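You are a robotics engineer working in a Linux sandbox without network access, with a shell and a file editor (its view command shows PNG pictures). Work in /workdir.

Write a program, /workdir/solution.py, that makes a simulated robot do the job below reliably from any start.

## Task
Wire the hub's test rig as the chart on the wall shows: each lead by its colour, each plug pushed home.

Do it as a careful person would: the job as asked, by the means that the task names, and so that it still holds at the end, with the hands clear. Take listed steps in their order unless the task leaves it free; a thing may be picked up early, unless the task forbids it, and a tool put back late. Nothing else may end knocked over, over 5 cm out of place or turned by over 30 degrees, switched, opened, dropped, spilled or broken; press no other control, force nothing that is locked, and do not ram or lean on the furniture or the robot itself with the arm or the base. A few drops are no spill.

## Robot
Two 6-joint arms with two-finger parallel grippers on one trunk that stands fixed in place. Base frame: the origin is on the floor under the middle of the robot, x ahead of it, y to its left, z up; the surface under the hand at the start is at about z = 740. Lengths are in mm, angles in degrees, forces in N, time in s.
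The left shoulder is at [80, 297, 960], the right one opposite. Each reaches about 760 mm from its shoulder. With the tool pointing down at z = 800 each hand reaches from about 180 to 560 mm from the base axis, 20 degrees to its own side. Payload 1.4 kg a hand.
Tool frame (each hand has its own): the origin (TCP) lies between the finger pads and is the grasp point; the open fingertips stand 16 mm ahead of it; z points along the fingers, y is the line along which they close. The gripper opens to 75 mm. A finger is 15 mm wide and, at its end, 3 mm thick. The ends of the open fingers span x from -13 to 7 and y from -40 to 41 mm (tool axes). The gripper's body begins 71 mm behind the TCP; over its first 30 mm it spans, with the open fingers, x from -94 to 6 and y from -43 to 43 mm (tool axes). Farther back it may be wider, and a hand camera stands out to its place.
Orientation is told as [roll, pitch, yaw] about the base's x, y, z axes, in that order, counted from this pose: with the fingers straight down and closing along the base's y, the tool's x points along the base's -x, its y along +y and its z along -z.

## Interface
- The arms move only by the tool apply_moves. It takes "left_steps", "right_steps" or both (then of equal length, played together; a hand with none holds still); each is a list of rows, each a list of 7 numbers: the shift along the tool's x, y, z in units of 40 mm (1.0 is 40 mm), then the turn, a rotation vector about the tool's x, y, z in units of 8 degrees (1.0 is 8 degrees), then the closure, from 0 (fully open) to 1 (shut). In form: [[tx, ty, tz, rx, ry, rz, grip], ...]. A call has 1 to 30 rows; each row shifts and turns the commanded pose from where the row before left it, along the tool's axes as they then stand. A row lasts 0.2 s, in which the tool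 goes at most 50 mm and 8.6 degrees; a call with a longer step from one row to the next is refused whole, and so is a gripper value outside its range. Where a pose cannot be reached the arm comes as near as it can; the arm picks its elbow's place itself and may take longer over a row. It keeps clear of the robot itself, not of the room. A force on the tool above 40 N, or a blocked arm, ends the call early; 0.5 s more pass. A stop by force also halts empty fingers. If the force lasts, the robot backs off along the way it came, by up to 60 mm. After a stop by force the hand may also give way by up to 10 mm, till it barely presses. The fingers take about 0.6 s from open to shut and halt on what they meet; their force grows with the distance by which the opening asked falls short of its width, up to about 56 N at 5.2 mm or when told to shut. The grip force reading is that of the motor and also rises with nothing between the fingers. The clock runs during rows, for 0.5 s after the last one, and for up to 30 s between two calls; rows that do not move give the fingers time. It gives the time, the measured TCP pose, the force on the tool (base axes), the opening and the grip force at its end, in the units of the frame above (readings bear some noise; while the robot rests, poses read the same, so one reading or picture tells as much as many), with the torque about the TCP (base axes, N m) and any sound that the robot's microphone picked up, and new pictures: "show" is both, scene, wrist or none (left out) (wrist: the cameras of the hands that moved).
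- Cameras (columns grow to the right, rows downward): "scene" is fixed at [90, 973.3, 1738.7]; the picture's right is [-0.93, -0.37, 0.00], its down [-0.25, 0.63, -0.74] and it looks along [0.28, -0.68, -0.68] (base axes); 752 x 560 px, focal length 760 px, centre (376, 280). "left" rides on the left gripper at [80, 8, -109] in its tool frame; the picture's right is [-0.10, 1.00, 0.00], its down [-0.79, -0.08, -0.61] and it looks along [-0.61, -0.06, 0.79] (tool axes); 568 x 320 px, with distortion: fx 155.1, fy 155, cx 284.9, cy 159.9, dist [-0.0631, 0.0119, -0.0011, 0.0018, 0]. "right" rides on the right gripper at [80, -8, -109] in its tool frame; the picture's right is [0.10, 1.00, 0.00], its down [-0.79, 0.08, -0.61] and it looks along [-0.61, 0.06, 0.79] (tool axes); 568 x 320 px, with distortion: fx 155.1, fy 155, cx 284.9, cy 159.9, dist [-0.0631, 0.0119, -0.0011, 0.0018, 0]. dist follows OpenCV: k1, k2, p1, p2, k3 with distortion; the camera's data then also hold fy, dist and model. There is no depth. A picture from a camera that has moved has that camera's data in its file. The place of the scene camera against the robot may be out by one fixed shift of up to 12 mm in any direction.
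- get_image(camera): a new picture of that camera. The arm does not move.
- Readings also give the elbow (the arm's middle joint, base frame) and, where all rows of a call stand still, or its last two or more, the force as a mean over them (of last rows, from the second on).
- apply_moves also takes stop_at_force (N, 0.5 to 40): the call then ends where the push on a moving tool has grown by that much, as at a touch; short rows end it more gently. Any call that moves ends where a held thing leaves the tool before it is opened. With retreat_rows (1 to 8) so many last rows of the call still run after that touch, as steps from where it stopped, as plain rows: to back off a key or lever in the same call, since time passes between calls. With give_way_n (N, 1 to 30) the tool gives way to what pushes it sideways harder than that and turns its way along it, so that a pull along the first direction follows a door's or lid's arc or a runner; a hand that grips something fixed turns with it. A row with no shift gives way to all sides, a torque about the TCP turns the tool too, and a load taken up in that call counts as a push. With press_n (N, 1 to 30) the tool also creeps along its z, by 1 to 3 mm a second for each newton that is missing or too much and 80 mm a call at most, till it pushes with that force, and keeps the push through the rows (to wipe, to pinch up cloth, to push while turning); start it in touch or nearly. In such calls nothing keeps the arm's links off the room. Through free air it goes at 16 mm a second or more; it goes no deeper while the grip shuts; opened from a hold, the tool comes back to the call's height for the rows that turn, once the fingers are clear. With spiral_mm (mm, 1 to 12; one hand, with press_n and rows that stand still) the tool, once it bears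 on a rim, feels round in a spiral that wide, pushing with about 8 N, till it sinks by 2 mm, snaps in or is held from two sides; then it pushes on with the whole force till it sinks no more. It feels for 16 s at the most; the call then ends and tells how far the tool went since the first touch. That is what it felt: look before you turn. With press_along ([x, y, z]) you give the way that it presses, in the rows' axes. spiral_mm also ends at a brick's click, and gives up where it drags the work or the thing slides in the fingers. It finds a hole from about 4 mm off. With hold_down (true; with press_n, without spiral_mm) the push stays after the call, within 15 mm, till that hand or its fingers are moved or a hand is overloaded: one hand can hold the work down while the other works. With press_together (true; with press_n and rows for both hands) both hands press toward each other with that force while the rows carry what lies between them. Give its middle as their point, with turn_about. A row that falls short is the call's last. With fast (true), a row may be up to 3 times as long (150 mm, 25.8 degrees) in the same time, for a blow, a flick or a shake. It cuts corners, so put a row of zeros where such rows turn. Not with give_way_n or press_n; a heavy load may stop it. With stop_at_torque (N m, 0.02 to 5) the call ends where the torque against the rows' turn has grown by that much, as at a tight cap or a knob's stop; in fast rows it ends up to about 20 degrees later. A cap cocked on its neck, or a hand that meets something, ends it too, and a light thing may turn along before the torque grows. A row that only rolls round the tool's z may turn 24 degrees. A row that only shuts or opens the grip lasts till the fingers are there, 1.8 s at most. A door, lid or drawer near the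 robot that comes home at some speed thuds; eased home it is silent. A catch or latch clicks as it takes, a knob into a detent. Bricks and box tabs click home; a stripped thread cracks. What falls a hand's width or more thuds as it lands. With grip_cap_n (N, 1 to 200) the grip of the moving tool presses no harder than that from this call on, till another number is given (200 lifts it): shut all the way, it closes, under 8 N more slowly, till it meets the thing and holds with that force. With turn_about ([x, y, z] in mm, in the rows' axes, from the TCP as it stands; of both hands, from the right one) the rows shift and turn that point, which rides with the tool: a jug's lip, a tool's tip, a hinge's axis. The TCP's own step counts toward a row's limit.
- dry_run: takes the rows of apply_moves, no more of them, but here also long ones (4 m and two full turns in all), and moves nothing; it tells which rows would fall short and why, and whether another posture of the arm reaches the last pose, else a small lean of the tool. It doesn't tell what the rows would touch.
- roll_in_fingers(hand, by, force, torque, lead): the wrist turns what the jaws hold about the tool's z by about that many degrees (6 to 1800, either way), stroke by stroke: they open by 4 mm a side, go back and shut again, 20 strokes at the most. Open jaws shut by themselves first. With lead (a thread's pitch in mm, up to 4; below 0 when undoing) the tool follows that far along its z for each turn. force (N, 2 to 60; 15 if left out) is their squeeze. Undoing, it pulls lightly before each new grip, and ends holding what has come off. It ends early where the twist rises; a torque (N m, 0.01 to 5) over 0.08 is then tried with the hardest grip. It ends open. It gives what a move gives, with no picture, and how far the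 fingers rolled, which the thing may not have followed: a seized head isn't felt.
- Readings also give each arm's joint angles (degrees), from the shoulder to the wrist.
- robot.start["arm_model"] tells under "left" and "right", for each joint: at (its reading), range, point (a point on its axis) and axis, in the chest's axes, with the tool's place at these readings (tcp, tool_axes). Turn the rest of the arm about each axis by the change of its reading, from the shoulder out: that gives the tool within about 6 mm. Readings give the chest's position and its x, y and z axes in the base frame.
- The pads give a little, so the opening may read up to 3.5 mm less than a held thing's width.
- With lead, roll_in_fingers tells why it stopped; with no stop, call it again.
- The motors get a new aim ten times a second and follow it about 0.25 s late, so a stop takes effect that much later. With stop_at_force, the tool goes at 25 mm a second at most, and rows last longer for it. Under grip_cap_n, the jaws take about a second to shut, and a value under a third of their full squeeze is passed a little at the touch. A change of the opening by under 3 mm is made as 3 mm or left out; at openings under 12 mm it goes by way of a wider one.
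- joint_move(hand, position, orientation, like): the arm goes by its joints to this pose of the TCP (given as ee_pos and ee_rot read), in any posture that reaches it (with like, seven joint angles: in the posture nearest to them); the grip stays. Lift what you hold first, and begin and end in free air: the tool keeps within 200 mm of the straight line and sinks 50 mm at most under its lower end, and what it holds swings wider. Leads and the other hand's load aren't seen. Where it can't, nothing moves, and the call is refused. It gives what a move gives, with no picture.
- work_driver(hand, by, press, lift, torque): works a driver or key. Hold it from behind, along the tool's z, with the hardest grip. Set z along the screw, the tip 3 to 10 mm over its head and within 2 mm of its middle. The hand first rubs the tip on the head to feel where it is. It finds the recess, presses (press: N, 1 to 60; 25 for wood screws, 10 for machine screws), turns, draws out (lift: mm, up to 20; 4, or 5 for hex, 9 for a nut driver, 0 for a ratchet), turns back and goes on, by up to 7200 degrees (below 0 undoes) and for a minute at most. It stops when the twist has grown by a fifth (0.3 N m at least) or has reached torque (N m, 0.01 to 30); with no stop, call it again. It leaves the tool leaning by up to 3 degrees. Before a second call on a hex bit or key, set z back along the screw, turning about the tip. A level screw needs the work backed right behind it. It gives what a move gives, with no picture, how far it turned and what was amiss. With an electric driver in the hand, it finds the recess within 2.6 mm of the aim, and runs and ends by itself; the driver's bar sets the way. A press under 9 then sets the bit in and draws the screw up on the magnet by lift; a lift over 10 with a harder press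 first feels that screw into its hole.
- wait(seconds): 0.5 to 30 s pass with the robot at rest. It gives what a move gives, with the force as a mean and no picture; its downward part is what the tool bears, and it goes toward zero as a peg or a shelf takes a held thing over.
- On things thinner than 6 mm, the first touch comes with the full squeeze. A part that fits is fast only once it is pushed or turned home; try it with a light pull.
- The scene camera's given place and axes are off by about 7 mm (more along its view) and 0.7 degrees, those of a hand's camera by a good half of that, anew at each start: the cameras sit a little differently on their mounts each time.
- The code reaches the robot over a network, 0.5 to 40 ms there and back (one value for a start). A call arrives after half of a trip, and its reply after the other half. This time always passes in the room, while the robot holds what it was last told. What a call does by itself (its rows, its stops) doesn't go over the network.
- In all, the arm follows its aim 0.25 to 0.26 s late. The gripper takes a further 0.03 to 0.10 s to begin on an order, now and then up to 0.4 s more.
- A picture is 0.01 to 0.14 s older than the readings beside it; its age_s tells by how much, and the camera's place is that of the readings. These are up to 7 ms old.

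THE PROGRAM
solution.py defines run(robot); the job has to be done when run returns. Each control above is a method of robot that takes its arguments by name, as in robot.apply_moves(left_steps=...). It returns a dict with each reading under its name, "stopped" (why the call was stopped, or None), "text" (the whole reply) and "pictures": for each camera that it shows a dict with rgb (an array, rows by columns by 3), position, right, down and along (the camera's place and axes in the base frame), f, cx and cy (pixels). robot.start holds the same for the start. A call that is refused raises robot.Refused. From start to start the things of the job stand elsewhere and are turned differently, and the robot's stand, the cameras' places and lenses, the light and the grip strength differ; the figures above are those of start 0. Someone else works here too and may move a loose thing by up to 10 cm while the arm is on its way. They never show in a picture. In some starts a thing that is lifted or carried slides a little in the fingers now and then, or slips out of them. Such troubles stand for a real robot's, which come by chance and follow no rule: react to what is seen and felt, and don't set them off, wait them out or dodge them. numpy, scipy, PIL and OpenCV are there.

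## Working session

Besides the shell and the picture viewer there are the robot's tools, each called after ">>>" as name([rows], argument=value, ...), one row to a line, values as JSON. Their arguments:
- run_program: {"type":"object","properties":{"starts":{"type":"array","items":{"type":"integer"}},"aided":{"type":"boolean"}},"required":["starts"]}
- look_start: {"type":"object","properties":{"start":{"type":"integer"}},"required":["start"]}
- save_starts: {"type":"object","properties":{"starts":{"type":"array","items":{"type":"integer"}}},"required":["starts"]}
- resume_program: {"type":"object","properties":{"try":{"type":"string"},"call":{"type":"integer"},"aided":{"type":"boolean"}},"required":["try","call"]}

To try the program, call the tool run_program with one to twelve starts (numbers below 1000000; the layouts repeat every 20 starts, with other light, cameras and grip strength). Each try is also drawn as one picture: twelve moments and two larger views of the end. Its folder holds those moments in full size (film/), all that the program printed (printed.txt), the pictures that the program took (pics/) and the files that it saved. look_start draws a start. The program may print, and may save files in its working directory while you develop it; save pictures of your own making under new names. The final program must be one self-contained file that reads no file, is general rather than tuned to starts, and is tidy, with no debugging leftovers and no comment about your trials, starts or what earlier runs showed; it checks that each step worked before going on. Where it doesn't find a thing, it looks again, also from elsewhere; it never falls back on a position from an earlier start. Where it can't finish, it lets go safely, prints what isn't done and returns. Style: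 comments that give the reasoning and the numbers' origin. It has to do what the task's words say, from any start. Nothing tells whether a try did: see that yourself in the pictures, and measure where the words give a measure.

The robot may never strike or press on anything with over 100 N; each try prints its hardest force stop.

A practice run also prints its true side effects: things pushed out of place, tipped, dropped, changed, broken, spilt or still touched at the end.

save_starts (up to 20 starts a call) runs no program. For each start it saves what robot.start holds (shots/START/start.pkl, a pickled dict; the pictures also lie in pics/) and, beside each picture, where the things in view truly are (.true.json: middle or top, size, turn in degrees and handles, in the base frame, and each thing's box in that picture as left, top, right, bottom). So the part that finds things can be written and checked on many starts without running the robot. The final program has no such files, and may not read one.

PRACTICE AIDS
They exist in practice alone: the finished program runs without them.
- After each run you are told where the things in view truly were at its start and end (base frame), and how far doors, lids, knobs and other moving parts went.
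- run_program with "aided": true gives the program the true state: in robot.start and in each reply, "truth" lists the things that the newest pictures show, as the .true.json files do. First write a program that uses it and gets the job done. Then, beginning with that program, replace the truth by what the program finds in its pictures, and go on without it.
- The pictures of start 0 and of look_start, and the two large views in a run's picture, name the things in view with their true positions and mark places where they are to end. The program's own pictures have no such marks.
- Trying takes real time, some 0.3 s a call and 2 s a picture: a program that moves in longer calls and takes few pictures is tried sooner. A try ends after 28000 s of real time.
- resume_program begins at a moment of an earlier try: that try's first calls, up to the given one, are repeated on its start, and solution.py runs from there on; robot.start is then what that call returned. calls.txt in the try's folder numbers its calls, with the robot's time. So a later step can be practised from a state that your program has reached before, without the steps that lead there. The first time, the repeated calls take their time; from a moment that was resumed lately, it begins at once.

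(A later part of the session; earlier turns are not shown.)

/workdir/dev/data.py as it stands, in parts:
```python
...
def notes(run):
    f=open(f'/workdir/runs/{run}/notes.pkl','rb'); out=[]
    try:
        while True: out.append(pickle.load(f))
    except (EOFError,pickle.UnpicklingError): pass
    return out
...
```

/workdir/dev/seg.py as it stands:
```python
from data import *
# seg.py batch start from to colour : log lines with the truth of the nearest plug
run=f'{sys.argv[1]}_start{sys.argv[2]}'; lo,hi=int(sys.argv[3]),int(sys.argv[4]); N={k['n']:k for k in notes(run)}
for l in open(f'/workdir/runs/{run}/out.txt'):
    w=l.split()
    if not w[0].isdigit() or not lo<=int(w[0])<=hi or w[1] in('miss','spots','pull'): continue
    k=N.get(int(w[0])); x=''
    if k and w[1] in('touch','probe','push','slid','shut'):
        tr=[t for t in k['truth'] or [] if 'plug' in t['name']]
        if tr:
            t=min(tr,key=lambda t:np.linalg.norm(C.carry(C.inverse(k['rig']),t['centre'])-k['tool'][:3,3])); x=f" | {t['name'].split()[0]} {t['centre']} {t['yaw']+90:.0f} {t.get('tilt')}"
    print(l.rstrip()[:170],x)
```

```bash
cd /workdir/dev && cat story.py | head -60; python story.py 031 79 68 97
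```

```text
import sys,re
# story.py batch start... : one line for each step
def short(x): return x.replace('computer','pc').replace('tester','t').replace('network','net').replace('supply','sup').replace(' ','')
for s in sys.argv[2:]:
    print('==',s); line=''
    for l in open(f'/workdir/runs/{sys.argv[1]}_start{s}/out.txt'):
        w=l.split()
        if len(w)<2: continue
        n,t=w[0],w[1]; r=l.split(None,2)[2].strip() if len(w)>2 else ''
        nums=lambda x: ','.join(str(round(float(a))) for a in x.split())
        if t=='SIGHT':
            if line: print(line)
            m=re.match(r'(.*?) \(\(\[(.*?)\]',r); k=r.split('truth')[0].count('['); line=f"{n} {short(m[1])}{'/'*(k-1)} ({nums(m[2])})"
        elif t=='GRASP':
            m=re.findall(r'-?[\d.]+',r); line+=f" {r[0].upper()}"+('' if (m[0],m[1])==('-13.20','40.00') and 'False' in r else f"[{float(m[0]):.0f}/{float(m[1]):.0f}{'r' if 'True' in r else ''}]")+(f" c{float(m[2]):.1f}" if float(m[2])>.5 else '')+('~' if 'askew' in r else '')
        elif t=='shut': line+=' HIGH' if 'False' in r else f" g{float(w[3]):.1f}"+(f'h{float(w[4]):.0f}' if float(w[4])>2 else '')
        elif t=='ROOM': line+=f" ROOM:{w[2]}{float(w[3]):.0f}"
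        elif t=='touch': line+=' t'
        elif t=='probe': line+='p'
        elif t=='push': line+='P'+('!' if 'snap' in r else '')
        elif t=='DONE': line+=f" DONE@{float(w[-1]):.0f}"
        elif t=='FAILED': line+=f" {'CAUGHT' if 'caught' in r else 'FAIL'}(g{float(w[-1]):.1f})"
        elif t=='ASIDE': line+=f" >({nums(re.search(r'\[(.*?)\]',r)[1])})"+('' if w[-2]=='True' else '^')+('' if w[-1]=='True' else '?')
        elif t=='halt': line+=f" <{n} {r[r.find("hand)")+6:][:22]}>" if 'reach' not in r else f' <{n} reach>'
        elif t=='PULL': line+=f'\n{n} PULL {short(r)}'
        elif t=='LIFT': line+=f'\n{n} LIFT {r}'
        elif t=='LAND': line+=f' LAND {r}'
        elif t=='last': line+='L'
        elif t=='END': line+=f' END {r}'
        elif t=='withdraw': line+=f' w{w[2]}'
        elif t=='NO': line+=' NOGRASP'
        elif t=='NOT': line+=f' | {n} NOTFOUND {w[3]}'
        elif t=='AGAIN': line=line.rstrip('P')+('.' if w[-2]=='False' and float(w[-1])<1.5 else f' | {n} AGAIN {short(r)} ')
        elif t=='SOUND' and 'snap' not in r: line+=f' [{n} {r[-28:]}]'
        elif t=='INSPECT':
            m=re.match(r'(.*?) \[(.*?)\] \[(.*?)\]',r); e=sorted(map(float,m[2].split()))[-2:]
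            if e and sum(e)/len(e)>.72: line+=f' | {n} GONE {m[1]}'
        elif t=='CAP' or 'Traceback' in l: line+=' '+t
    print(line)
== 79
42 hub4/ (-40,-543,-31) ROOM:red27 R[-13/25] c0.9 g11.3 >(-57,-661,-31)
59 hub4/ (-37,-541,-11) ROOM:red64 R[-56/10] c1.3 g2.0 >(-57,-618,-11)
74 tC/ (-50,-445,-3) R g11.3 tpP! DONE@92
96 hub1 (-45,-400,19) R g14.8 tpP! DONE@117
120 tA/ (-113,-426,23)
122 LIFT (-128 10 False 0.91 [-234.07 -466.98   13.87]) (24 22) g2.3 LAND ([-120.   -398.5    -2.33] [-113.94 -329.55    2.33]) [-245.6  -384.21  -26.31]
141 tA/ (-131,-379,19) R g11.3 tpP! DONE@178
170 hub2 (-132,-349,65) R g14.8 tpP! DONE@204
195 hub4/ (-59,-617,-9) R g14.8 FAIL(g14.8) w6 >(-65,-452,0)^
217 hub4/ (-66,-450,9) R g14.8 tpP! DONE@255
239 tB (-67,-654,-50) R g11.3 tp tpP! DONE@287
269 hub3/ (-75,-683,9) R c0.6 g14.8 tpP! DONE@312
292 tD (-87,-693,-70) R g11.3 tpP! DONE@339
320 netLAN/ (-66,-110,-25) L g12.9 tpP! DONE@372
344 pcLAN (-80,-148,-47) L g12.9 tpP! DONE@395
364 hub5V/ (-48,-249,-21) ROOM:grey80 L c1.2 g8.6 >(-64,-100,-21)
381 hub5V/ (-44,-254,-60) ROOM:grey90 L c1.1 g8.6 >(-92,-142,-35)
402 hubHOST/ (-263,-297,-133) L[-13/-5r] c1.1 g2.0
420 hubHOST/ (-239,-275,-142) L[-13/10r] c1.0 g2.0
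442 hubHOST/ (-224,-263,-138) L[-13/25r] c0.9 g0.0
456 hubHOST/ (-151,-198,40) L c1.1 g11.3 FAIL(g11.3) w6 >(-80,-332,0)^
476 pcUSB/ (-79,-332,0)
480 LIFT (-104 10 False 1.08 [-182.59 -335.61    6.49]) (19 5) g2.0 LAND ([ -80.   -192.     41.83] [-114.94 -229.07 -124.51]) [-157.17 -265.67  -30.57]
509 pcUSB/ (-235,-249,178) L[-13/10r] c0.9 g2.0
527 hubHOST/ (-94,-291,-35)
531 hub5V/ (-37,-224,17) ROOM:grey24 L[-13/25] c1.1 g8.6 >(-50,-71,35)
550 hub5V/ (-7,-228,-40) ROOM:grey100 L[-44/40] c1.3 g0.8 >(-50,-123,-35)
569 hubHOST (-127,-139,24) L HIGH
589 pcUSB/ (-129,-158,20) L c1.0~ g5.1h11 >(-80,-227,20)
608 pcUSB/ (-135,-228,-168)
610 LIFT (-152 10 False 0.74 [-184.47 -302.9    48.38]) (6 26) g1.2 LAND ([-162.33 -230.36 -167.84] [-100.   -232.     -8.62]) [-214.11 -307.2   -30.57]
631 hubHOST/ (-108,-277,-17) L g5.9 >(-80,-284,-17)
650 hubHOST/ (-89,-281,-17) L g5.9 >(-65,-284,-17)
665 hubHOST/ (-73,-296,-21) L c0.8 HIGH
677 hubHOST/ (-73,-296,-20) L[-44/10] c1.3 g2.0h2 >(-110,-248,-20)
700 hubHOST/ (-121,-240,-2)
702 LIFT (-164 -5 False 0.73 [-231.7  -322.28    4.13]) (27 27) HIGH L g6.2 >(-140,-250,-2) [724 apply_moves 'thud']
727 hubHOST/ (-119,-268,-36) L g6.2 >(-65,-248,-20)
742 hub5V/ (-48,-104,-2) L g8.6 tpP! DONE@892
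776 sup5V (-77,-164,37) L g8.6 tpP! DONE@920
798 sup12V/ (-40,-47,-4)
800 LIFT (-188 10 True 0.65 [-209.58  -38.22  105.58]) (27 27) g1.2 LAND ([-105.4  -130.67   -3.77] [-110.    -90.      0.58]) [-276.1  -119.35  -30.57]
825 sup12V/ (-116,-154,0) L g8.6 tpP! DONE@978
848 pc12V (-121,-78,57) L g8.6 tpP! DONE@1006
893 pcUSB/ (-106,-267,96)
897 LIFT (-56 10 False 2.13 [-100.68 -322.68   95.88]) (5 11) g0.0 LAND ([-180.   -208.     33.38] [-204.81 -131.69   91.6 ]) [-229.08 -240.34  -30.57]
928 pcUSB/ (-259,-253,-158) L[-13/-5r] c1.1 g1.6
942 hubHOST (-91,-284,-8) L c3.6~ g0.4h3
968 pcUSB/ (-215,-217,167) L[-13/25r] c1.1 g1.2
978 hubHOST/ (-182,-226,-12) L[-44/-5] c1.2 g1.6 >(-155,-320,-12)
999 hubHOST (-79,-285,40) L[-92/10] c1.3~ g1.6 >(-146,-347,40)
1020 hubHOST (-61,-351,5) L HIGH <1029  the force on the tool>
1041 pcUSB (-139,-136,-140) L[-56/10r] c2.0~ HIGH
1053 pcUSB/ (-95,-85,42) L c1.7 g14.8 tpP! DONE@1249
1078 hubHOST (-133,-234,-56) L g5.9 >(-95,-388,-20)^
1099 hubHOST (-95,-395,-28) L~ g5.9 >(-95,-380,-20)^
1120 hubHOST (-103,-390,-30) L~ g5.9 >(-125,-380,-20)^
1145 hubHOST (-133,-391,-36) L~ g6.2h3 >(-110,-332,-20)^
1168 hubHOST (-114,-333,-16) L~ g6.2h3 >(-125,-380,-15)^
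1193 hubHOST (-134,-393,-38) L~ g5.9h2 >(-95,-380,-20)^
1224 PULL pcUSBTrue14.80 [1225 apply_moves 'pop'] w6 tpP! DONE@1495
1265 hubHOST (-222,-237,-126) R[-13/25r] c0.9 g5.9 >(-95,-223,-20)^
1283 hubHOST (-86,-206,-12) L~ g0.0h7
1298 hubHOST (-85,-206,-10) L[-44/10] c1.2 g2.0 >(-155,-312,-10)^
1315 hubHOST (-160,-319,-24) L~ g6.2 >(-110,-380,-20)^
1340 hubHOST (-119,-394,-40) L~ g5.9 >(-95,-380,-20)^
1365 hubHOST (-101,-394,-34) L g6.6
1383 PULL pcUSBTrue14.80 [1384 apply_moves 'pop'] w6 tpP! DONE@1701
1406 hubHOST (-213,-233,-137) L[-44/10r] c1.2 g3.5 >(-170,-243,-85)
1425 hubHOST (-181,-242,-95) L~ g5.9 [1435 apply_moves 'pop'] >(-125,-228,-20)^
1446 hubHOST (-130,-222,-3) L g11.3 tp t tpP! DONE@1817 | 1522 GONE computer USB
1535 pcUSB (-105,-168,102) L[-56/10r] c1.8~ g0.0 >(-107,-197,111)^
1552 pcUSB (-106,-227,103) L[-13/25r] c2.9~ g2.0
1578 pcUSB (-159,-5,116) L[-68/10] c1.3~ g1.2 >(-159,-64,109)^
1593 pcUSB (-146,-63,100) L[-140/10r] c1.6 g0.0 >(-172,-191,100)^
1614 pcUSB (-146,-64,96) L[-13/25] c1.2 g14.8 >(-80,-132,20)^
1631 pcUSB (-74,-103,45) L g14.8 t tpP! DONE@2002................ END 16 2231.40
== 68
42 hub4/ (-95,-541,4) ROOM:red24 R[-13/25] c1.0 g14.7 >(-120,-555,4)
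57 tA/ (-82,-435,-5) ROOM:red10 R[-13/25] c1.0 g14.7 >(-64,-283,-5)
74 tA/ (-82,-436,-22) ROOM:red42 R[-13/25] c1.0 g11.2 >(-71,-338,-22)
87 tC/ (-132,-485,35) R g11.2 tpP! DONE@109
111 hub1 (-160,-454,51) R g14.7 tpP! DONE@133
133 tA/ (-68,-334,-12) R c0.6 g11.2h3 >(-80,-368,-12)
152 tA/ (-82,-367,-14) R g11.2 t tpP! DONE@184
182 hub2 (-82,-272,62) R g14.7 tpP! DONE@212
214 hub4/ (-131,-514,127)
216 LIFT (-164 -5 False 0.76 [-209.32 -463.57  -23.07]) (6 27) g1.6 LAND ([-166.08 -600.92 -158.6 ] [-100.   -590.5     9.49]) [-234.62 -662.21  -32.  ]
245 hub4/ (-131,-670,-37) R g14.7 tpP! DONE@285
274 tB (-154,-553,-98) R[-13/25r] c1.2~ g11.2 >(-140,-569,-55)
293 tB (-147,-570,-76) R[-13/25] c1.0 g11.2 >(-95,-593,-20)
306 tB (-108,-606,-60) R g11.2 tpP! DONE@355
326 hub3/ (-86,-671,20) R g15.0 tpP! DONE@379
348 tD (-90,-693,-70) R g11.2 tp tpP! DONE@412
379 netLAN/ (-125,-129,-20) L g12.8 t tpP! DONE@447
410 pcLAN (-142,-158,-77) L g12.8 tpP! DONE@474
433 sup5V/ (-37,-310,-5) ROOM:grey32 L[-13/25] c0.9 g8.3 >(-113,-317,-5)
446 hubHOST/ (-35,-234,-6) L g11.2 t tpP! DONE@523
482 pcUSB (-31,-193,22) L g15.0 tpPPPP!L DONE@559
515 sup5V/ (-108,-307,12) L g8.6 tpP! DONE@587
537 hub5V (-88,-354,-52) L g8.6 tpP! DONE@610
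558 sup12V/ (-30,-114,0) L[-44/10] c1.2 HIGH
568 sup12V/ (-31,-114,0) L[-56/10] c1.2 g1.9 >(-110,-136,0)
587 sup12V/ (-105,-144,-13) L g8.6 tpP! DONE@665
610 pc12V (-62,-74,43) L g8.3 tpP! DONE@688. | 665 AGAIN tCMISSED0.00 .............. | 856 AGAIN tCMISSED0.00  | 885 AGAIN tCMISSED0.00  [911 apply_moves 'pop'] | 914 AGAIN tCMISSED0.00 . | 945 GONE tester C
954 tC (-9,-602,-40) R[-80/40] c3.9 g0.3 >(-149,-604,-40)^
979 tC (-120,-512,55) R[-68/10] c1.7~ g0.0 >(-160,-581,61)
996 tC (-110,-571,24) R c1.2~ g6.1h3 >(-95,-629,20)^
1011 tC (-103,-634,-15) R g5.8 >(-65,-653,-15)^
1030 tC (-61,-649,-19) R g5.8 >(-95,-665,-19)^
1051 tC (-93,-665,-28) R~ g6.1 >(-65,-689,-20)^
1080 PULL hub1True14.70 w6 [1082 apply_moves 'pop'] w11 tpP! DONE@1206
1107 tC (-130,-400,47) R c1.3 g5.8 >(-95,-374,20)^
1126 tC (-107,-395,-69) R[-13/25] c1.0~ g6.1 >(-65,-369,-20)^
1147 tC (-59,-369,-48) R~ g11.5 t tpPPP!L DONE@1310................ END 16 1535.30
== 97
42 hub3/ (-73,-526,17) ROOM:red18 R[-13/25] c1.1 g11.1 >(-50,-645,10)
59 hub3/ (-70,-526,14) ROOM:red52 R[-13/25] c1.3 g14.7 >(-64,-603,14)
72 tA/ (-105,-412,6) ROOM:red8 R[-13/25] c1.3 g11.1 >(-120,-405,6)
85 tC/ (-31,-424,-3) R g11.1 tpP! DONE@105
108 hub1 (-46,-400,29) R g14.7 tpP! DONE@131
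133 tA/ (-120,-404,7) R g11.1 tpP! DONE@158
157 hub2 (-110,-367,54) R g14.7 tpP! DONE@186
185 hub4/ (-125,-557,27) R g14.7 tpP! DONE@211
206 tB (-110,-595,-57) R[-92/10] c1.6 g1.8 >(-156,-556,-57)
223 tB (-143,-556,-55) R c1.2 g11.1 t tpP! DONE@266
257 hub3/ (-89,-643,-110)
261 LIFT (-140 10 False 1.31 [ -76.98 -610.38   69.4 ]) (25 24) g4.5 R c1.9~ g14.7 t FAIL(g14.7) w6 >(-95,-374,0)^
299 tD/ (-115,-586,-141) R[-13/25r] c1.5~ g11.4 >(-95,-653,-85)
316 tD/ (-104,-633,-108) R[-13/25r] c1.1 g11.1 >(-125,-641,-85)
341 hub3/ (-138,-502,-96) R[-92/10r] c4.0~ HIGH
361 tD/ (-128,-625,-114) R[-13/25r] c1.0 g11.1 >(-80,-689,-85)
382 hub3/ (-109,-422,32) R c2.3~ g7.2h3 >(-65,-350,20)^
403 hub3/ (-91,-390,32) R~ g7.2h3 >(-95,-338,20)^
430 hub3/ (-119,-341,43)
434 LIFT (-44 10 False 1.56 [-150.42 -371.8    54.76]) (15 27) g0.9 LAND ([-200.   -403.5    61.73] [-119.24 -638.52  -99.67]) [-220.46 -445.39  -30.57] [449 apply_moves 'pop']
459 hub3/ (-230,-418,116) R[-13/25r] c1.1~ g16.2
475 hub3/ (-235,-422,120) R[-44/10r] c1.2~ g3.9 >(-80,-422,85)^
500 hub3/ (-149,-411,126) R[-44/10r] c3.7~ HIGH
514 hub3/ (-104,-428,90) R c4.0~ g14.7 t tpP! DONE@659
549 tD (-141,-578,-22) R g11.1 tp tpP! DONE@695
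592 netLAN/ (-95,-108,2) L g12.6 tpP! DONE@730
619 pcLAN (-110,-159,-51) L g12.9 tpP! DONE@757
644 sup5V/ (-39,-297,-32) ROOM:grey11 L[-13/25] c0.9 g8.4 >(-78,-373,-32)
657 sup5V/ (-39,-296,-23) ROOM:grey49 L[-13/25] c0.9 g8.7 >(-64,-345,-23)
670 hubHOST/ (-99,-236,-16) R g11.1 tpP! DONE@817
696 pcUSB (-91,-186,51) L g14.7 tpP! DONE@850
723 sup5V/ (-54,-353,-35)
725 LIFT (-128 10 False 0.95 [-163.16 -286.17  -22.66]) (22 21) g2.1 LAND ([-110.   -333.     -5.26] [-102.64 -357.37    5.26]) [-236.2  -327.99  -26.31]
748 sup5V/ (-113,-295,22) L c0.6 g8.4 tpP! DONE@908
780 hub5V (-139,-337,-80) L g8.1 tpP! DONE@942
806 sup12V/ (-142,-72,-1)
808 LIFT (-92 10 False 1.12 [-233.95  -69.31   -1.48]) (18 17) g1.8 LAND ([-110.   -138.     -1.48] [-110.54  -99.46   -2.2 ]) [-204.7  -135.55  -30.57]
843 sup12V (-99,-155,-26) L c0.6~ g8.4 t FAIL(g8.4) w6 >(-80,-112,0)^
875 sup12V/ (-96,-163,8) L g8.7 tpP! DONE@1053
907 pc12V (-67,-95,35) L g8.4 tpP! DONE@1078 | 944 GONE hub 4
948 hub4 (-71,-469,53) R[-140/10] c1.8 g1.2 >(-166,-572,53)
963 hub4 (-132,-567,69) R c0.7 g14.7 tp t tp tpP! DONE@1164............. | 1214 AGAIN tBFalse1.96 PP <1219  the force on the tool>.. END 16 1419.50
```

```bash
cd /workdir/dev && python story.py 031 71 | sed -n 1,60p; cat res_tail.py; cat ../src/05_debug.py; ls; ls ../runs | cut -d_ -f1 | sort | uniq -c | tail -15
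```

```text
== 71
42 hub4/ (-52,-551,2) ROOM:red11 R[-13/25] c1.0 g11.0 >(-50,-647,2)
57 hub4/ (-52,-551,2) ROOM:red42 R[-13/25] c1.1 g14.8 >(-50,-614,2)
74 tC/ (-125,-496,-16) R[-13/25] c1.1 g11.0 >(-65,-566,-16)
93 hub1/ (-80,-460,-13) R g14.8 tpP! DONE@112
118 tC (-70,-568,-46) R g11.0 tpP! DONE@138
146 tA/ (-147,-501,-107)
148 LIFT (-152 10 False 0.71 [-152.13 -546.74   73.81]) (12 27) g1.9 LAND ([-187.28 -462.6  -107.19] [-180.   -358.5    94.81]) [-192.72 -510.88  -30.57]
173 hub2/ (-205,-538,-75) R[-13/25] c1.0~ g14.8 >(-65,-491,-20)^
202 hub2 (-65,-490,-19) R g15.6
226 hub2 (-65,-489,-18) R c1.3 g14.8 tp tpP! DONE@281
268 tA (-144,-355,56) R~ g0.0
288 tA (-184,-480,-48) R[-13/-5] c1.1 g6.1 >(-185,-533,-20)
301 tA (-186,-537,-42) R[-13/-5] c1.1 g6.1 >(-125,-569,-42)^
322 tA (-121,-569,-37) R~ g6.1h2 >(-95,-593,-20)^
347 tA (-94,-591,-21) R~ g5.7 >(-65,-533,-19)^
370 tA (-61,-523,-2) R~ g6.1 >(-95,-581,0)^
395 PULL hub2True14.80 [396 apply_moves 'pop'] w6 tpP! DONE@497
422 tA (-148,-531,-4) R[-13/10] c1.2 g6.1 >(-65,-437,-4)^
445 tA (-62,-427,12) R g6.1 >(-65,-449,12)^
464 tA (-66,-446,21) R g5.7 >(-95,-516,20)^
485 tA (-92,-511,14) R g6.1 >(-65,-533,14)^
506 tA (-66,-529,17) R g6.1 >(-95,-461,17)^
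525 hub4/ (-48,-616,-4) R g14.8 t tpP! DONE@673
560 tB (-54,-650,-46) R g11.0 tpP! DONE@700
586 hub3/ (-76,-675,-15) R g14.8 tpP! DONE@725
608 tD (-98,-694,-72) R g11.0 tpP! DONE@755
635 netLAN/ (-122,-103,2) L[-13/25] c1.1 g12.9 >(-80,-9,2)
652 netLAN/ (-81,-6,6) L g12.9 tpP! DONE@799
674 pcLAN (-103,-141,-46) L g12.5 tp tpP! DONE@832
705 sup5V/ (-60,-281,-12) ROOM:grey13 L[-13/25] c0.9 g8.7 >(-78,-369,-12)
720 sup5V/ (-59,-280,-3) ROOM:grey50 L[-13/25] c0.9 g8.4 >(-57,-343,-3)
733 hubHOST/ (-71,-220,3) R g11.0 tpP! DONE@895
762 pcUSB (-74,-175,42) L g14.8 t tpP! DONE@930
793 sup5V/ (-60,-348,-15) L g8.4 tpP! DONE@954
815 hub5V (-78,-376,-52) L g8.4 t tpP! DONE@986
857 pc12V (-114,-22,36)
861 LIFT (-92 -5 False 1.20 [-195.43  -62.49   20.61]) (27) g1.1 LAND ([-110. -138.    0.]) [-198.37 -123.53  -32.  ]
896 pc12V (-94,-128,-25) L c0.6 g17.9
920 pc12V (-95,-129,-44) L[-44/10] c1.4 g0.8 >(-80,-96,-20)
941 sup12V/ (-115,-127,-12) L g8.4 tpP! DONE@1119
962 pc12V (-68,-79,35) L g8.4 tpP! DONE@1147
1025 tA (-91,-457,24) R[-104/-5] c1.4~ g1.9 >(-111,-446,29)
1044 tA (-111,-462,17) R[-92/-5] c1.4~ g1.9 >(-112,-462,19)? | 1090 NOTFOUND green
1103 PULL hub2True14.80 w6 [1105 apply_moves 'pop'] w11 tpP! DONE@1306
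1127 tA (-149,-526,-8) R[-80/-5] c1.4 g1.5 >(-149,-526,-8)?
1144 tA (-152,-529,-12) R[-68/-5] c1.4~ g1.1 >(-153,-528,-10)?
1161 tA (-169,-554,-38) R[-56/-5] c1.4 g1.1 >(-172,-464,-38)
1178 tA (-181,-472,-46) R[-128/10r] c1.4 g1.9 >(-159,-427,-46)
1199 tA (-196,-438,-65) R[-13/25] c1.0 g6.1 >(-65,-520,-20)^
1218 tA (-64,-513,-1) R~ g5.7 >(-65,-521,-2)^
1247 PULL hub2True14.80 [1248 apply_moves 'pop'] w6 tpP! DONE@1485
1270 tA (-142,-502,13) R[-164/-5r] c1.7~ g1.5 >(-143,-422,15)
1289 tA (-143,-484,-24) R[-68/-5] c1.4~ g1.5 >(-163,-461,-24)
1306 tA (-178,-476,-40) R[-13/-5] c1.2~ g6.1 >(-110,-629,-20)^
1327 tA (-92,-647,-29) R~ g6.1 >(-80,-650,-20)^
1348 tA (-79,-645,-9) R~ g5.7 >(-80,-645,-8)^
1391 tA (-80,-641,-5) R~ g5.7h2 >(-80,-641,-3)^
1414 tA (-79,-641,-3) R~ g5.7h2 >(-110,-617,-2)^
1439 tA (-99,-627,0) R~ g5.7 >(-110,-653,1)^


import pickle
def wring(J, hand, grasp, roll, extra):
    loose = grasp.loose
    (other,) = J.seated.intersection(CHART[loose.colour])
    side = 1 if hand is J.left else -1
    y = mouth_of(other)[1, 3] + side * (cord_length(loose.colour) + extra)
    def at(x, y, z, yaw, r): return pose(euler(r, 0, yaw), (x, y, z)) @ inverse(grasp.held)
    mid = at(-140, (y + loose.place[1]) / 2, 0, side * 40, roll / 2)
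    hand.move(shift(z=30) @ hand.tool(hand.bound_for), mid, at(-90, y - side * 50, 20, side * 85, roll), step=30)
    for d in (30, 15, 0):
        hand.move(at(-80, y - side * d, 20, side * 90, roll), step=10)
        hand.pause(3)
        hand.look('taut')
        log('taut', d, hand.force(), (hand.command - hand.told())[:3, 3], hand.gap(), hand.heard)
    J.robot.get_image(camera='scene')
    hand.move(at(-90, y - side * 50, 10, side * 80, roll), at(-130, (y + loose.place[1]) / 2, -10, side * 40, roll), step=25)
    hand.look('taut')
    J.robot.get_image(camera='scene')

def run(robot):
    now = robot.start
    robot = record(robot)
    robot.start = pickle.load(open('/workdir/shots/31/start.pkl', 'rb'))
    J = Job(robot)
    f = open('/workdir/runs/022_start31/notes.pkl', 'rb'); N = []
    while not N or N[-1]['n'] < 364: N.append(pickle.load(f))
    for h in (J.left, J.right):
        k = [k for k in N if k['side'] == h.side][-1]
        h.state = k['state'].copy(); h.rig = k['rig'] @ inverse(nudge(k['state'][12:]))
        h.doubt = np.diag(np.r_[[0.3] * 6, [0.3] * 3, [0.1] * 3, [1] * 3, [0.1] * 3] ** 2)
        h.reading = now; h.last_look = h.bound_for = h.angles(); h.command = h.told(); h.opening = 10
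    J.right.regain()
    J.seated = {"hub 1", "tester C", "hub 2"}
    J.expected = {c: [] for c in CHART}; J.expected['green'] = [np.array([-113., -553, 40])]
    for roll, extra in PLAN:
        plugs = J.sight('green', lambda l: 0)
        taken = J.pick_up(plugs[0], True)
        if not taken: continue
        hand, grasp = taken
        if plugs[0].plug is plug_for('tester A'):
            log('FLAT'); break
        if grasp.station == BODY:
            wring(J, hand, grasp, roll, extra)
            J.rolls = (-roll, roll)
        J.set_aside(hand, grasp, *J.staging_costs(hand, plugs[0]))
    J.sight('green', lambda l: 0)[0].examine()
    log('END')
PLAN = [(55, 10), (55, 30), (55, 45)]
import sys; sys.path.insert(0,'/workdir/dev')   #DBG
from dbg import log, note, odd, record, truth, layout   #DBG
__pycache__
a.png
b.png
ba.pkl
ba.py
build.sh
chart.pkl
chart.py
chart2.py
chart3.py
chart4.py
chart5.py
chartM.pkl
cordg.py
core.py
data.py
dbg.py
disc.py
dist.py
drv.py
entry.pkl
entry.py
exp.py
far.py
fitf.py
fitp.py
fitw.py
free.py
full.py
geo.py
gm.py
halts.py
inh.py
insp.py
lever.py
maps.pkl
maps.py
meas.py
mock.py
mock2.py
mont.py
mos.py
multi.py
pitch.py
plugs.py
pulls.py
pushes.py
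reach.py
reach2.py
reach3.py
rec.py
res_tail.py
sc0.png
sc12.png
sc16.png
sc4.png
sc8.png
seg.py
show.py
sid.py
sid2.py
smoke.py
stand.py
story.py
sv_tail.py
t.py
t1.py
t2.py
tex.png
tex2.pkl
tries.py
when.py
      1 012
      1 013
      8 014
      4 015
      4 016
      3 017
     12 018
     12 019
     12 020
     12 021
     12 022
      1 024
     12 029
     12 030
     12 031
```

```bash
cd /workdir/dev && cat build.sh; sed -n 1,200p dbg*.py 2>/dev/null | head -120; cat data.py
```

```text
#!/bin/bash
cd /workdir; cat src/[0-9]*.py > dev/core.py; cp dev/core.py solution.py
import pickle, numpy as np, time
np.set_printoptions(precision=2,suppress=True,linewidth=200)
R=None; out=None
def fmt(x):
    if isinstance(x,(float,np.floating)): return '%.2f'%x
    if isinstance(x,(list,tuple)): return '('+' '.join(map(fmt,x))+')'
    return str(x)
def log(*a):
    if out: print(R.n,*map(fmt,a),file=out,flush=True)
def odd(r): return [l for l in r['text'].split('\n') if not l.startswith(('left_','right_','chest','time','left j','right j','stops so'))]
def dump(x): pickle.dump(x,R.f); R.f.flush()
def note(a,v,tag):
    dump(dict(n=R.n,tag=tag,side=a.side,T=v.T,tool=v.tool,fixed=v.fixed,marks=getattr(v,'landmarks',0),state=a.state.copy(),gap=v.gap,mount=a.mount(),rig=a.rig_pose(),q=a.angles(),truth=R.truth))
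def truth(word):
    return [(t['name'].split()[1],t['centre'],t['yaw']+90,t.get('tilt')) for t in (R.truth or []) if word in t['name'] and 'plug' in t['name']]
class Recorder:
    def __init__(s,robot):
        s._r=robot; s.start=robot.start; s.Refused=robot.Refused; s.n=0; s.truth=robot.start.get('truth'); s.f=open('notes.pkl','wb')
    def __getattr__(s,name):
        def f(**kw):
            s.n+=1; r=getattr(s._r,name)(**kw)
            if r.get('truth'): s.truth=r['truth']
            if r.get('heard'): log('SOUND',name,repr(r['heard']))
            return r
        return f
def record(robot):
    global R,out
    R=Recorder(robot); out=open('out.txt','w'); return R
def layout(robot):
    key=lambda s: np.r_[s['left_ee_pos'],s['right_ee_pos']]
    d=[np.linalg.norm(key(pickle.load(open(f'/workdir/shots/{k}/start.pkl','rb')))-key(robot.start)) for k in range(20)]
    log('layout',int(np.argmin(d)),min(d)); return int(np.argmin(d))
import sys,pickle,json,glob,os; sys.path.insert(0,'/workdir/dev')
import numpy as np, cv2
import core as C
np.set_printoptions(precision=2,suppress=True,linewidth=190)
def notes(run):
    f=open(f'/workdir/runs/{run}/notes.pkl','rb'); out=[]
    try:
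        while True: out.append(pickle.load(f))
    except (EOFError,pickle.UnpicklingError): pass
    return out
def files(run): return sorted((f for f in glob.glob(f'/workdir/runs/{run}/pics/*.png') if 'scene' not in f and int(os.path.basename(f).split('_')[0])>0),key=lambda f:int(os.path.basename(f).split('_')[0]))
def views(run,tags=None,lo=0,hi=1e9):
    N=notes(run); Fs=files(run); out=[]
    for k,f in zip(N,Fs):
        if (tags is None or k['tag'] in tags) and lo<=k['n']<=hi:
            p=json.load(open(f[:-3]+'json')); p['rgb']=cv2.imread(f)[...,::-1]
            v=C.View(p); v.__dict__.update(k); out.append(v)
    return out
def save(name,rgb): cv2.imwrite('/workdir/dev/'+name+'.png',np.clip(rgb,0,255).astype(np.uint8)[...,::-1])
def crop(v,P,w=84,h=56,sc=3.4,img=None):
    u=v.project(P); return cv2.resize(cv2.getRectSubPix(v.rgb if img is None else img,(w,h),tuple(map(float,u)))[::-1,::-1],None,fx=sc,fy=sc,interpolation=cv2.INTER_CUBIC)
def grid(ims,cols):
    ims=list(ims)
    while len(ims)%cols: ims.append(0*ims[0])
    return np.vstack([np.hstack(ims[i:i+cols]) for i in range(0,len(ims),cols)])
def label(im,t):
    im=np.ascontiguousarray(np.clip(im,0,255).astype(np.uint8)); cv2.putText(im,t,(3,12),0,0.42,(255,255,0),1); return im
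C.CHART={"red": ("hub 1", "tester C"), "green": ("hub 2", "tester A"),"purple": ("hub 4", "tester B"), "blue": ("hub 3", "tester D"),"orange": ("network LAN", "computer LAN"), "grey": ("computer USB", "hub HOST"),"white": ("supply 5 V", "hub 5 V"), "black": ("computer 12 V", "supply 12 V")}
```

```bash
cd /workdir/dev && python - <<'E'
from data import *
N=notes('031_start71')
last=None
for k in N:
    if k['truth'] and k['n']<540:
        g=[t for t in k['truth'] if 'green' in t['name']]
        s=' | '.join('%s %s y%s t%s'%(t['name'].split()[1],np.round(t['centre']).astype(int),round(t['yaw']),t.get('tilt')) for t in g if 'plug' in t['name'])
        if s!=last and k['tag'] in ('hover','lay','shut','scan','far'): print(k['n'],k['tag'],s)
        last=s
print([t for t in N[20]['truth'] if 'green' in t['name']])
E
```

```text
84 lay wide [339 -82 744] y-45 t90 | narrow [ 360 -113  743] y-52 t90
87 hover wide [338 -83 744] y-44 t90 | narrow [ 360 -113  743] y-51 t90
99 shut wide [338 -83 744] y-44 t90 | narrow [ 360 -113  743] y-50 t90
101 far wide [337 -85 744] y-43 t90 | narrow [ 361 -113  743] y-49 t90
116 hover wide [337 -84 745] y-43 t89 | narrow [ 361 -113  743] y-49 t90
126 shut wide [337 -84 745] y-43 t89 | narrow [ 361 -113  743] y-48 t90
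128 far wide [ 350 -122  744] y0 t90 | narrow [ 366 -122  743] y-14 t90
162 lay wide [ 279 -234  744] y48 t90 | narrow [ 286 -176  749] y28 t65
165 hover wide [ 280 -239  744] y17 t90 | narrow [ 290 -187  747] y50 t90
167 hover wide [ 282 -238  746] y16 t90 | narrow [ 290 -187  747] y51 t90
185 shut wide [ 280 -239  744] y16 t90 | narrow [ 290 -187  747] y51 t90
187 lay wide [ 412 -199  756] y70 t90 | narrow [ 290 -187  747] y53 t90
190 hover wide [ 412 -199  746] y71 t90 | narrow [ 290 -187  747] y53 t90
212 shut wide [ 413 -198  746] y71 t90 | narrow [ 290 -187  747] y53 t90
214 hover wide [ 412 -198  746] y71 t90 | narrow [ 290 -187  747] y53 t90
232 shut wide [ 412 -200  745] y71 t90 | narrow [ 290 -187  747] y53 t90
234 far wide [ 451 -108  809] y89 t90 | narrow [ 291 -187  747] y53 t90
260 hover wide [ 478 -105  788] y90 t90 | narrow [ 294 -184  746] y47 t90
278 shut wide [ 478 -105  788] y90 t91 | narrow [ 296 -183  747] y43 t90
280 hover wide [ 477 -105  788] y90 t91 | narrow [ 297 -183  747] y43 t90
294 shut wide [ 477 -105  788] y90 t91 | narrow [ 296 -184  746] y-122 t90
296 lay wide [ 477 -105  787] y90 t93 | narrow [ 293 -242  761] y-111 t90
299 hover wide [ 477 -104  786] y88 t95 | narrow [ 295 -241  746] y49 t90
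309 shut wide [ 477 -104  786] y88 t95 | narrow [ 294 -242  746] y-146 t90
317 lay wide [ 477 -107  788] y96 t91 | narrow [ 353 -276  760] y48 t91
320 hover wide [ 477 -107  788] y96 t91 | narrow [ 359 -273  747] y57 t90
334 shut wide [ 477 -107  788] y95 t91 | narrow [ 357 -273  747] y-4 t91
342 lay wide [ 477 -107  788] y96 t91 | narrow [ 386 -302  762] y67 t91
345 hover wide [ 477 -107  788] y96 t91 | narrow [ 384 -299  747] y71 t90
357 shut wide [ 477 -107  788] y96 t91 | narrow [ 382 -298  746] y-109 t90
365 lay wide [ 477 -107  788] y96 t91 | narrow [ 417 -246  763] y87 t82
368 hover wide [ 477 -107  788] y96 t91 | narrow [ 416 -235  747] y95 t89
378 shut wide [ 477 -107  788] y96 t91 | narrow [ 417 -235  746] y112 t90
386 lay wide [ 477 -107  788] y96 t91 | narrow [ 384 -297  762] y89 t90
404 far wide [ 450 -107  808] y90 t91 | narrow [ 329 -244  747] y86 t90
432 shut wide [ 478 -105  788] y90 t90 | narrow [ 329 -244  746] y129 t89
440 lay wide [ 477 -106  788] y95 t90 | narrow [ 408 -156  763] y87 t89
443 hover wide [ 477 -106  788] y95 t90 | narrow [ 414 -143  748] y113 t86
451 shut wide [ 477 -106  788] y94 t90 | narrow [ 415 -144  748] y-159 t85
459 lay wide [ 477 -106  788] y95 t90 | narrow [ 415 -168  763] y108 t87
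462 hover wide [ 477 -106  788] y95 t90 | narrow [ 412 -164  747] y113 t90
472 shut wide [ 477 -106  788] y94 t90 | narrow [ 413 -165  746] y-121 t89
480 lay wide [ 477 -106  788] y95 t90 | narrow [ 383 -236  763] y111 t89
483 hover wide [ 477 -106  788] y95 t90 | narrow [ 386 -227  748] y-168 t82
493 shut wide [ 477 -106  788] y95 t90 | narrow [ 386 -228  748] y-161 t85
501 lay wide [ 477 -107  788] y95 t90 | narrow [ 412 -253  762] y111 t87
504 hover wide [ 477 -106  788] y95 t90 | narrow [ 412 -247  748] y-166 t83
512 shut wide [ 477 -106  788] y95 t90 | narrow [ 413 -247  748] y-158 t83
520 lay wide [ 477 -107  788] y95 t90 | narrow [ 386 -185  765] y114 t86
523 hover wide [ 477 -106  788] y95 t90 | narrow [ 384 -176  747] y113 t90
[{'name': 'green test lead', 'centre': [250.0, -135.0, 743.0], 'corners': [[174.0, -149.0, 746.0], [183.0, -172.0, 744.0], [339.0, -121.0, 744.0], [325.0, -84.0, 744.0]], 'top_z': 746.0}, {'name': 'green wide plug', 'centre': [344.0, -77.0, 744.0], 'size': [16.0, 8.0, 45.0], 'yaw': -69.0, 'tilt': 90, 'foot_top_z': [740.0, 748.0]}, {'name': 'green narrow plug', 'centre': [357.0, -114.0, 743.0], 'size': [12.0, 7.0, 42.0], 'yaw': -69.0, 'tilt': 90, 'foot_top_z': [740.0, 747.0]}]
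```

>>> save_starts(starts=[71,79,68,77,97,73])

```text
shots/71: start.pkl, pics/000_scene.true.json, pics/000_right.true.json, pics/000_left.true.json
shots/79: start.pkl, pics/000_scene.true.json, pics/000_right.true.json, pics/000_left.true.json
shots/68: start.pkl, pics/000_scene.true.json, pics/000_right.true.json, pics/000_left.true.json
shots/77: start.pkl, pics/000_scene.true.json, pics/000_right.true.json, pics/000_left.true.json
shots/97: start.pkl, pics/000_scene.true.json, pics/000_right.true.json, pics/000_left.true.json
shots/73: start.pkl, pics/000_scene.true.json, pics/000_right.true.json, pics/000_left.true.json
```

```bash
cd /workdir/dev && python seg.py 031 71 312 350 | cut -c1-200; sed -n 340,346p ../runs/031_start71/calls.txt | cut -c1-160; cat ../src/10_geometry.py | sed -n 1,122p
```

```text
312 taut [ 1.15 -6.89 -1.95] 6.10 
313 taut [  4.53 -10.     7.15] 6.10 
314 taut [2.51 0.45 5.08] 6.10 
315 taut [-2.1   1.56 -3.01] 6.10 
315 ASIDE [-125.   -569.    -41.75] False True 
322 SIGHT tester A (([-121.21 -568.9   -36.64] 8.56 16)) truth ((wide (477.00 -107.00 788.00) 186.00 91) (narrow (359.00 -273.00 747.00) 147.00 90)) 
322 free [1.24 1.73 2.75] 0.49 22.46 0.06 
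322 GRASP right (-13.20 40.00 False) 0.06 askew 
324 over [-1.16  3.2   0.48] [-0.26  0.7   0.75 -0.42  0.07 -0.06] 
326 over [ 3.51 -2.15 -0.63] [-0.37 -0.14  0.57 -0.37  0.1   0.03] 
328 over [ 0.63 -1.5   0.05] [ 0.01 -0.02  0.29 -1.14  0.27  0.07] 
330 down [0.16 0.05 0.14] [-2.28 -0.72 -0.93] [-0.5 -0.1  5.7] 
331 light 6.10 
334 shut True 6.10 2.35  | green [357.0, -273.0, 747.0] 86 91
335 taut [-2.14  0.08 -0.08] 6.10 
336 taut [-0.15 -3.03 -2.12] 6.10 
337 taut [ 3.43 -4.5   1.81] 6.10 
338 taut [ 2.43 -4.9   1.42] 6.10 
339 taut [-0.19  0.1   0.4 ] 6.10 
340 taut [ 3.45 -0.01  4.29] 6.10 
340 ASIDE [ -95. -593.  -20.] False True 
347 SIGHT tester A (([ -94.37 -590.82  -20.83] 8.81 5)) truth ((wide (477.00 -107.00 788.00) 186.00 91) (narrow (384.00 -299.00 747.00) 161.00 90)) 
347 free [1.07 1.5  1.61] 0.10 18.16 -0.84 
347 GRASP right (-13.20 40.00 False) 0.08 askew 
349 over [-2.58 -1.5  -0.13] [-0.23  1.11  0.36 -0.54 -0.63  0.33] 
340 389.0 s apply_moves
341 391.7 s apply_moves
342 391.7 s get_image
343 392.9 s apply_moves
344 396.7 s apply_moves
345 396.8 s get_image
346 398.6 s apply_moves
import copy
import itertools
from collections import Counter

import cv2
import numpy as np
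from PIL import Image, ImageDraw, ImageFont
from scipy.optimize import least_squares, linear_sum_assignment
from scipy.spatial.transform import Rotation

# ------------------------------------------------------------------ geometry
# Poses are 4 x 4 matrices, lengths are mm and angles degrees. The "rig frame"
# has its origin in the middle of the first socket, x into the boxes' common
# front, y to the left and z up.

FINGERS_DOWN = np.diag([-1.0, 1.0, -1.0])


def pose(rotation=None, position=(0, 0, 0)):
    T = np.eye(4)
    T[:3, :3] = np.eye(3) if rotation is None else rotation
    T[:3, 3] = position
    return T


def turn(vector):
    """Rotation matrix of a rotation vector in degrees."""
    return cv2.Rodrigues(np.radians(np.asarray(vector, float)))[0]


def turn_of(rotation):
    return Rotation.from_matrix(rotation[:3, :3]).as_rotvec(degrees=True)


def nudge(x):
    """The pose that shifts by x[:3] and turns by the rotation vector x[3:6]."""
    return pose(turn(x[3:6]), x[:3])


def nudge_of(T):
    return np.r_[T[:3, 3], turn_of(T)]


def shift(x=0.0, y=0.0, z=0.0):
    return pose(position=(x, y, z))


def inverse(T):
    return pose(T[:3, :3].T, -T[:3, :3].T @ T[:3, 3])


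def carry(T, points):
    return np.asarray(points, float) @ T[:3, :3].T + T[:3, 3]


def euler(roll=0.0, pitch=0.0, yaw=0.0):
    return Rotation.from_euler("xyz", [roll, pitch, yaw], degrees=True).as_matrix()


def leaning(position, lean, yaw=0.0):
    """Tool pose with the fingers pointing down and `lean` degrees forward."""
    return pose(euler(0, -lean, yaw) @ FINGERS_DOWN, position)


def heading(T):
    """Which way a pose's x axis points, seen from above."""
    return np.degrees(np.arctan2(T[1, 0], T[0, 0]))


def blur(image, sigma):
    return cv2.GaussianBlur(image, (0, 0), sigma)


def grid(*axes):
    return np.array(list(itertools.product(*axes)), float)


class View:
    """A picture together with its lens and the pose T of its camera."""

    def __init__(self, picture):
        self.rgb = picture["rgb"].astype(np.float32)
        self.grey = self.rgb @ np.float32([0.4, 0.45, 0.15])
        self.focal = np.array([picture["f"], picture.get("fy", picture["f"])], float)
        self.centre = np.array([picture["cx"], picture["cy"]], float)
        self.dist = np.array(picture.get("dist", np.zeros(5)), float)
        axes = np.array([picture[k] for k in ("right", "down", "along")], float).T
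        self.told = pose(Rotation.from_matrix(axes).as_matrix(), picture["position"])
        self.T = self.told

    def project(self, points, T=None):
        """Pixels of points; those behind or far beside the lens land far outside."""
        T = self.T if T is None else T
        q = (np.asarray(points, float) - T[:3, 3]) @ T[:3, :3]
        depth = np.maximum(q[..., 2], 1e-3)
        x, y = np.clip(q[..., 0] / depth, -4, 4), np.clip(q[..., 1] / depth, -4, 4)
        k1, k2, p1, p2, k3 = self.dist
        r2 = x * x + y * y
        k = 1 + r2 * (k1 + r2 * (k2 + r2 * k3))
        u = x * k + 2 * p1 * x * y + p2 * (r2 + 2 * x * x)
        v = y * k + 2 * p2 * x * y + p1 * (r2 + 2 * y * y)
        return np.stack([u, v], -1) * self.focal + self.centre

    def rays(self, pixels):
        matrix = np.array([[self.focal[0], 0, self.centre[0]], [0, self.focal[1], self.centre[1]], [0, 0, 1]])
        flat = cv2.undistortPoints(np.asarray(pixels, float).reshape(-1, 1, 2), matrix, self.dist)[:, 0]
        return np.c_[flat, np.ones(len(flat))] @ self.T[:3, :3].T

    def on_level(self, pixels, z):
        rays = self.rays(pixels)
        return self.T[:3, 3] + rays * ((z - self.T[2, 3]) / rays[:, 2])[:, None]

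    def inside(self, pixels, margin=2):
        size = np.array(self.grey.shape[::-1])
        return np.all((pixels > margin) & (pixels < size - 1 - margin), axis=-1)

    @staticmethod
    def sample(image, pixels):
        pixels = pixels.astype(np.float32)
        return cv2.remap(image, pixels[..., 0], pixels[..., 1], cv2.INTER_LINEAR, borderMode=cv2.BORDER_REPLICATE)
```

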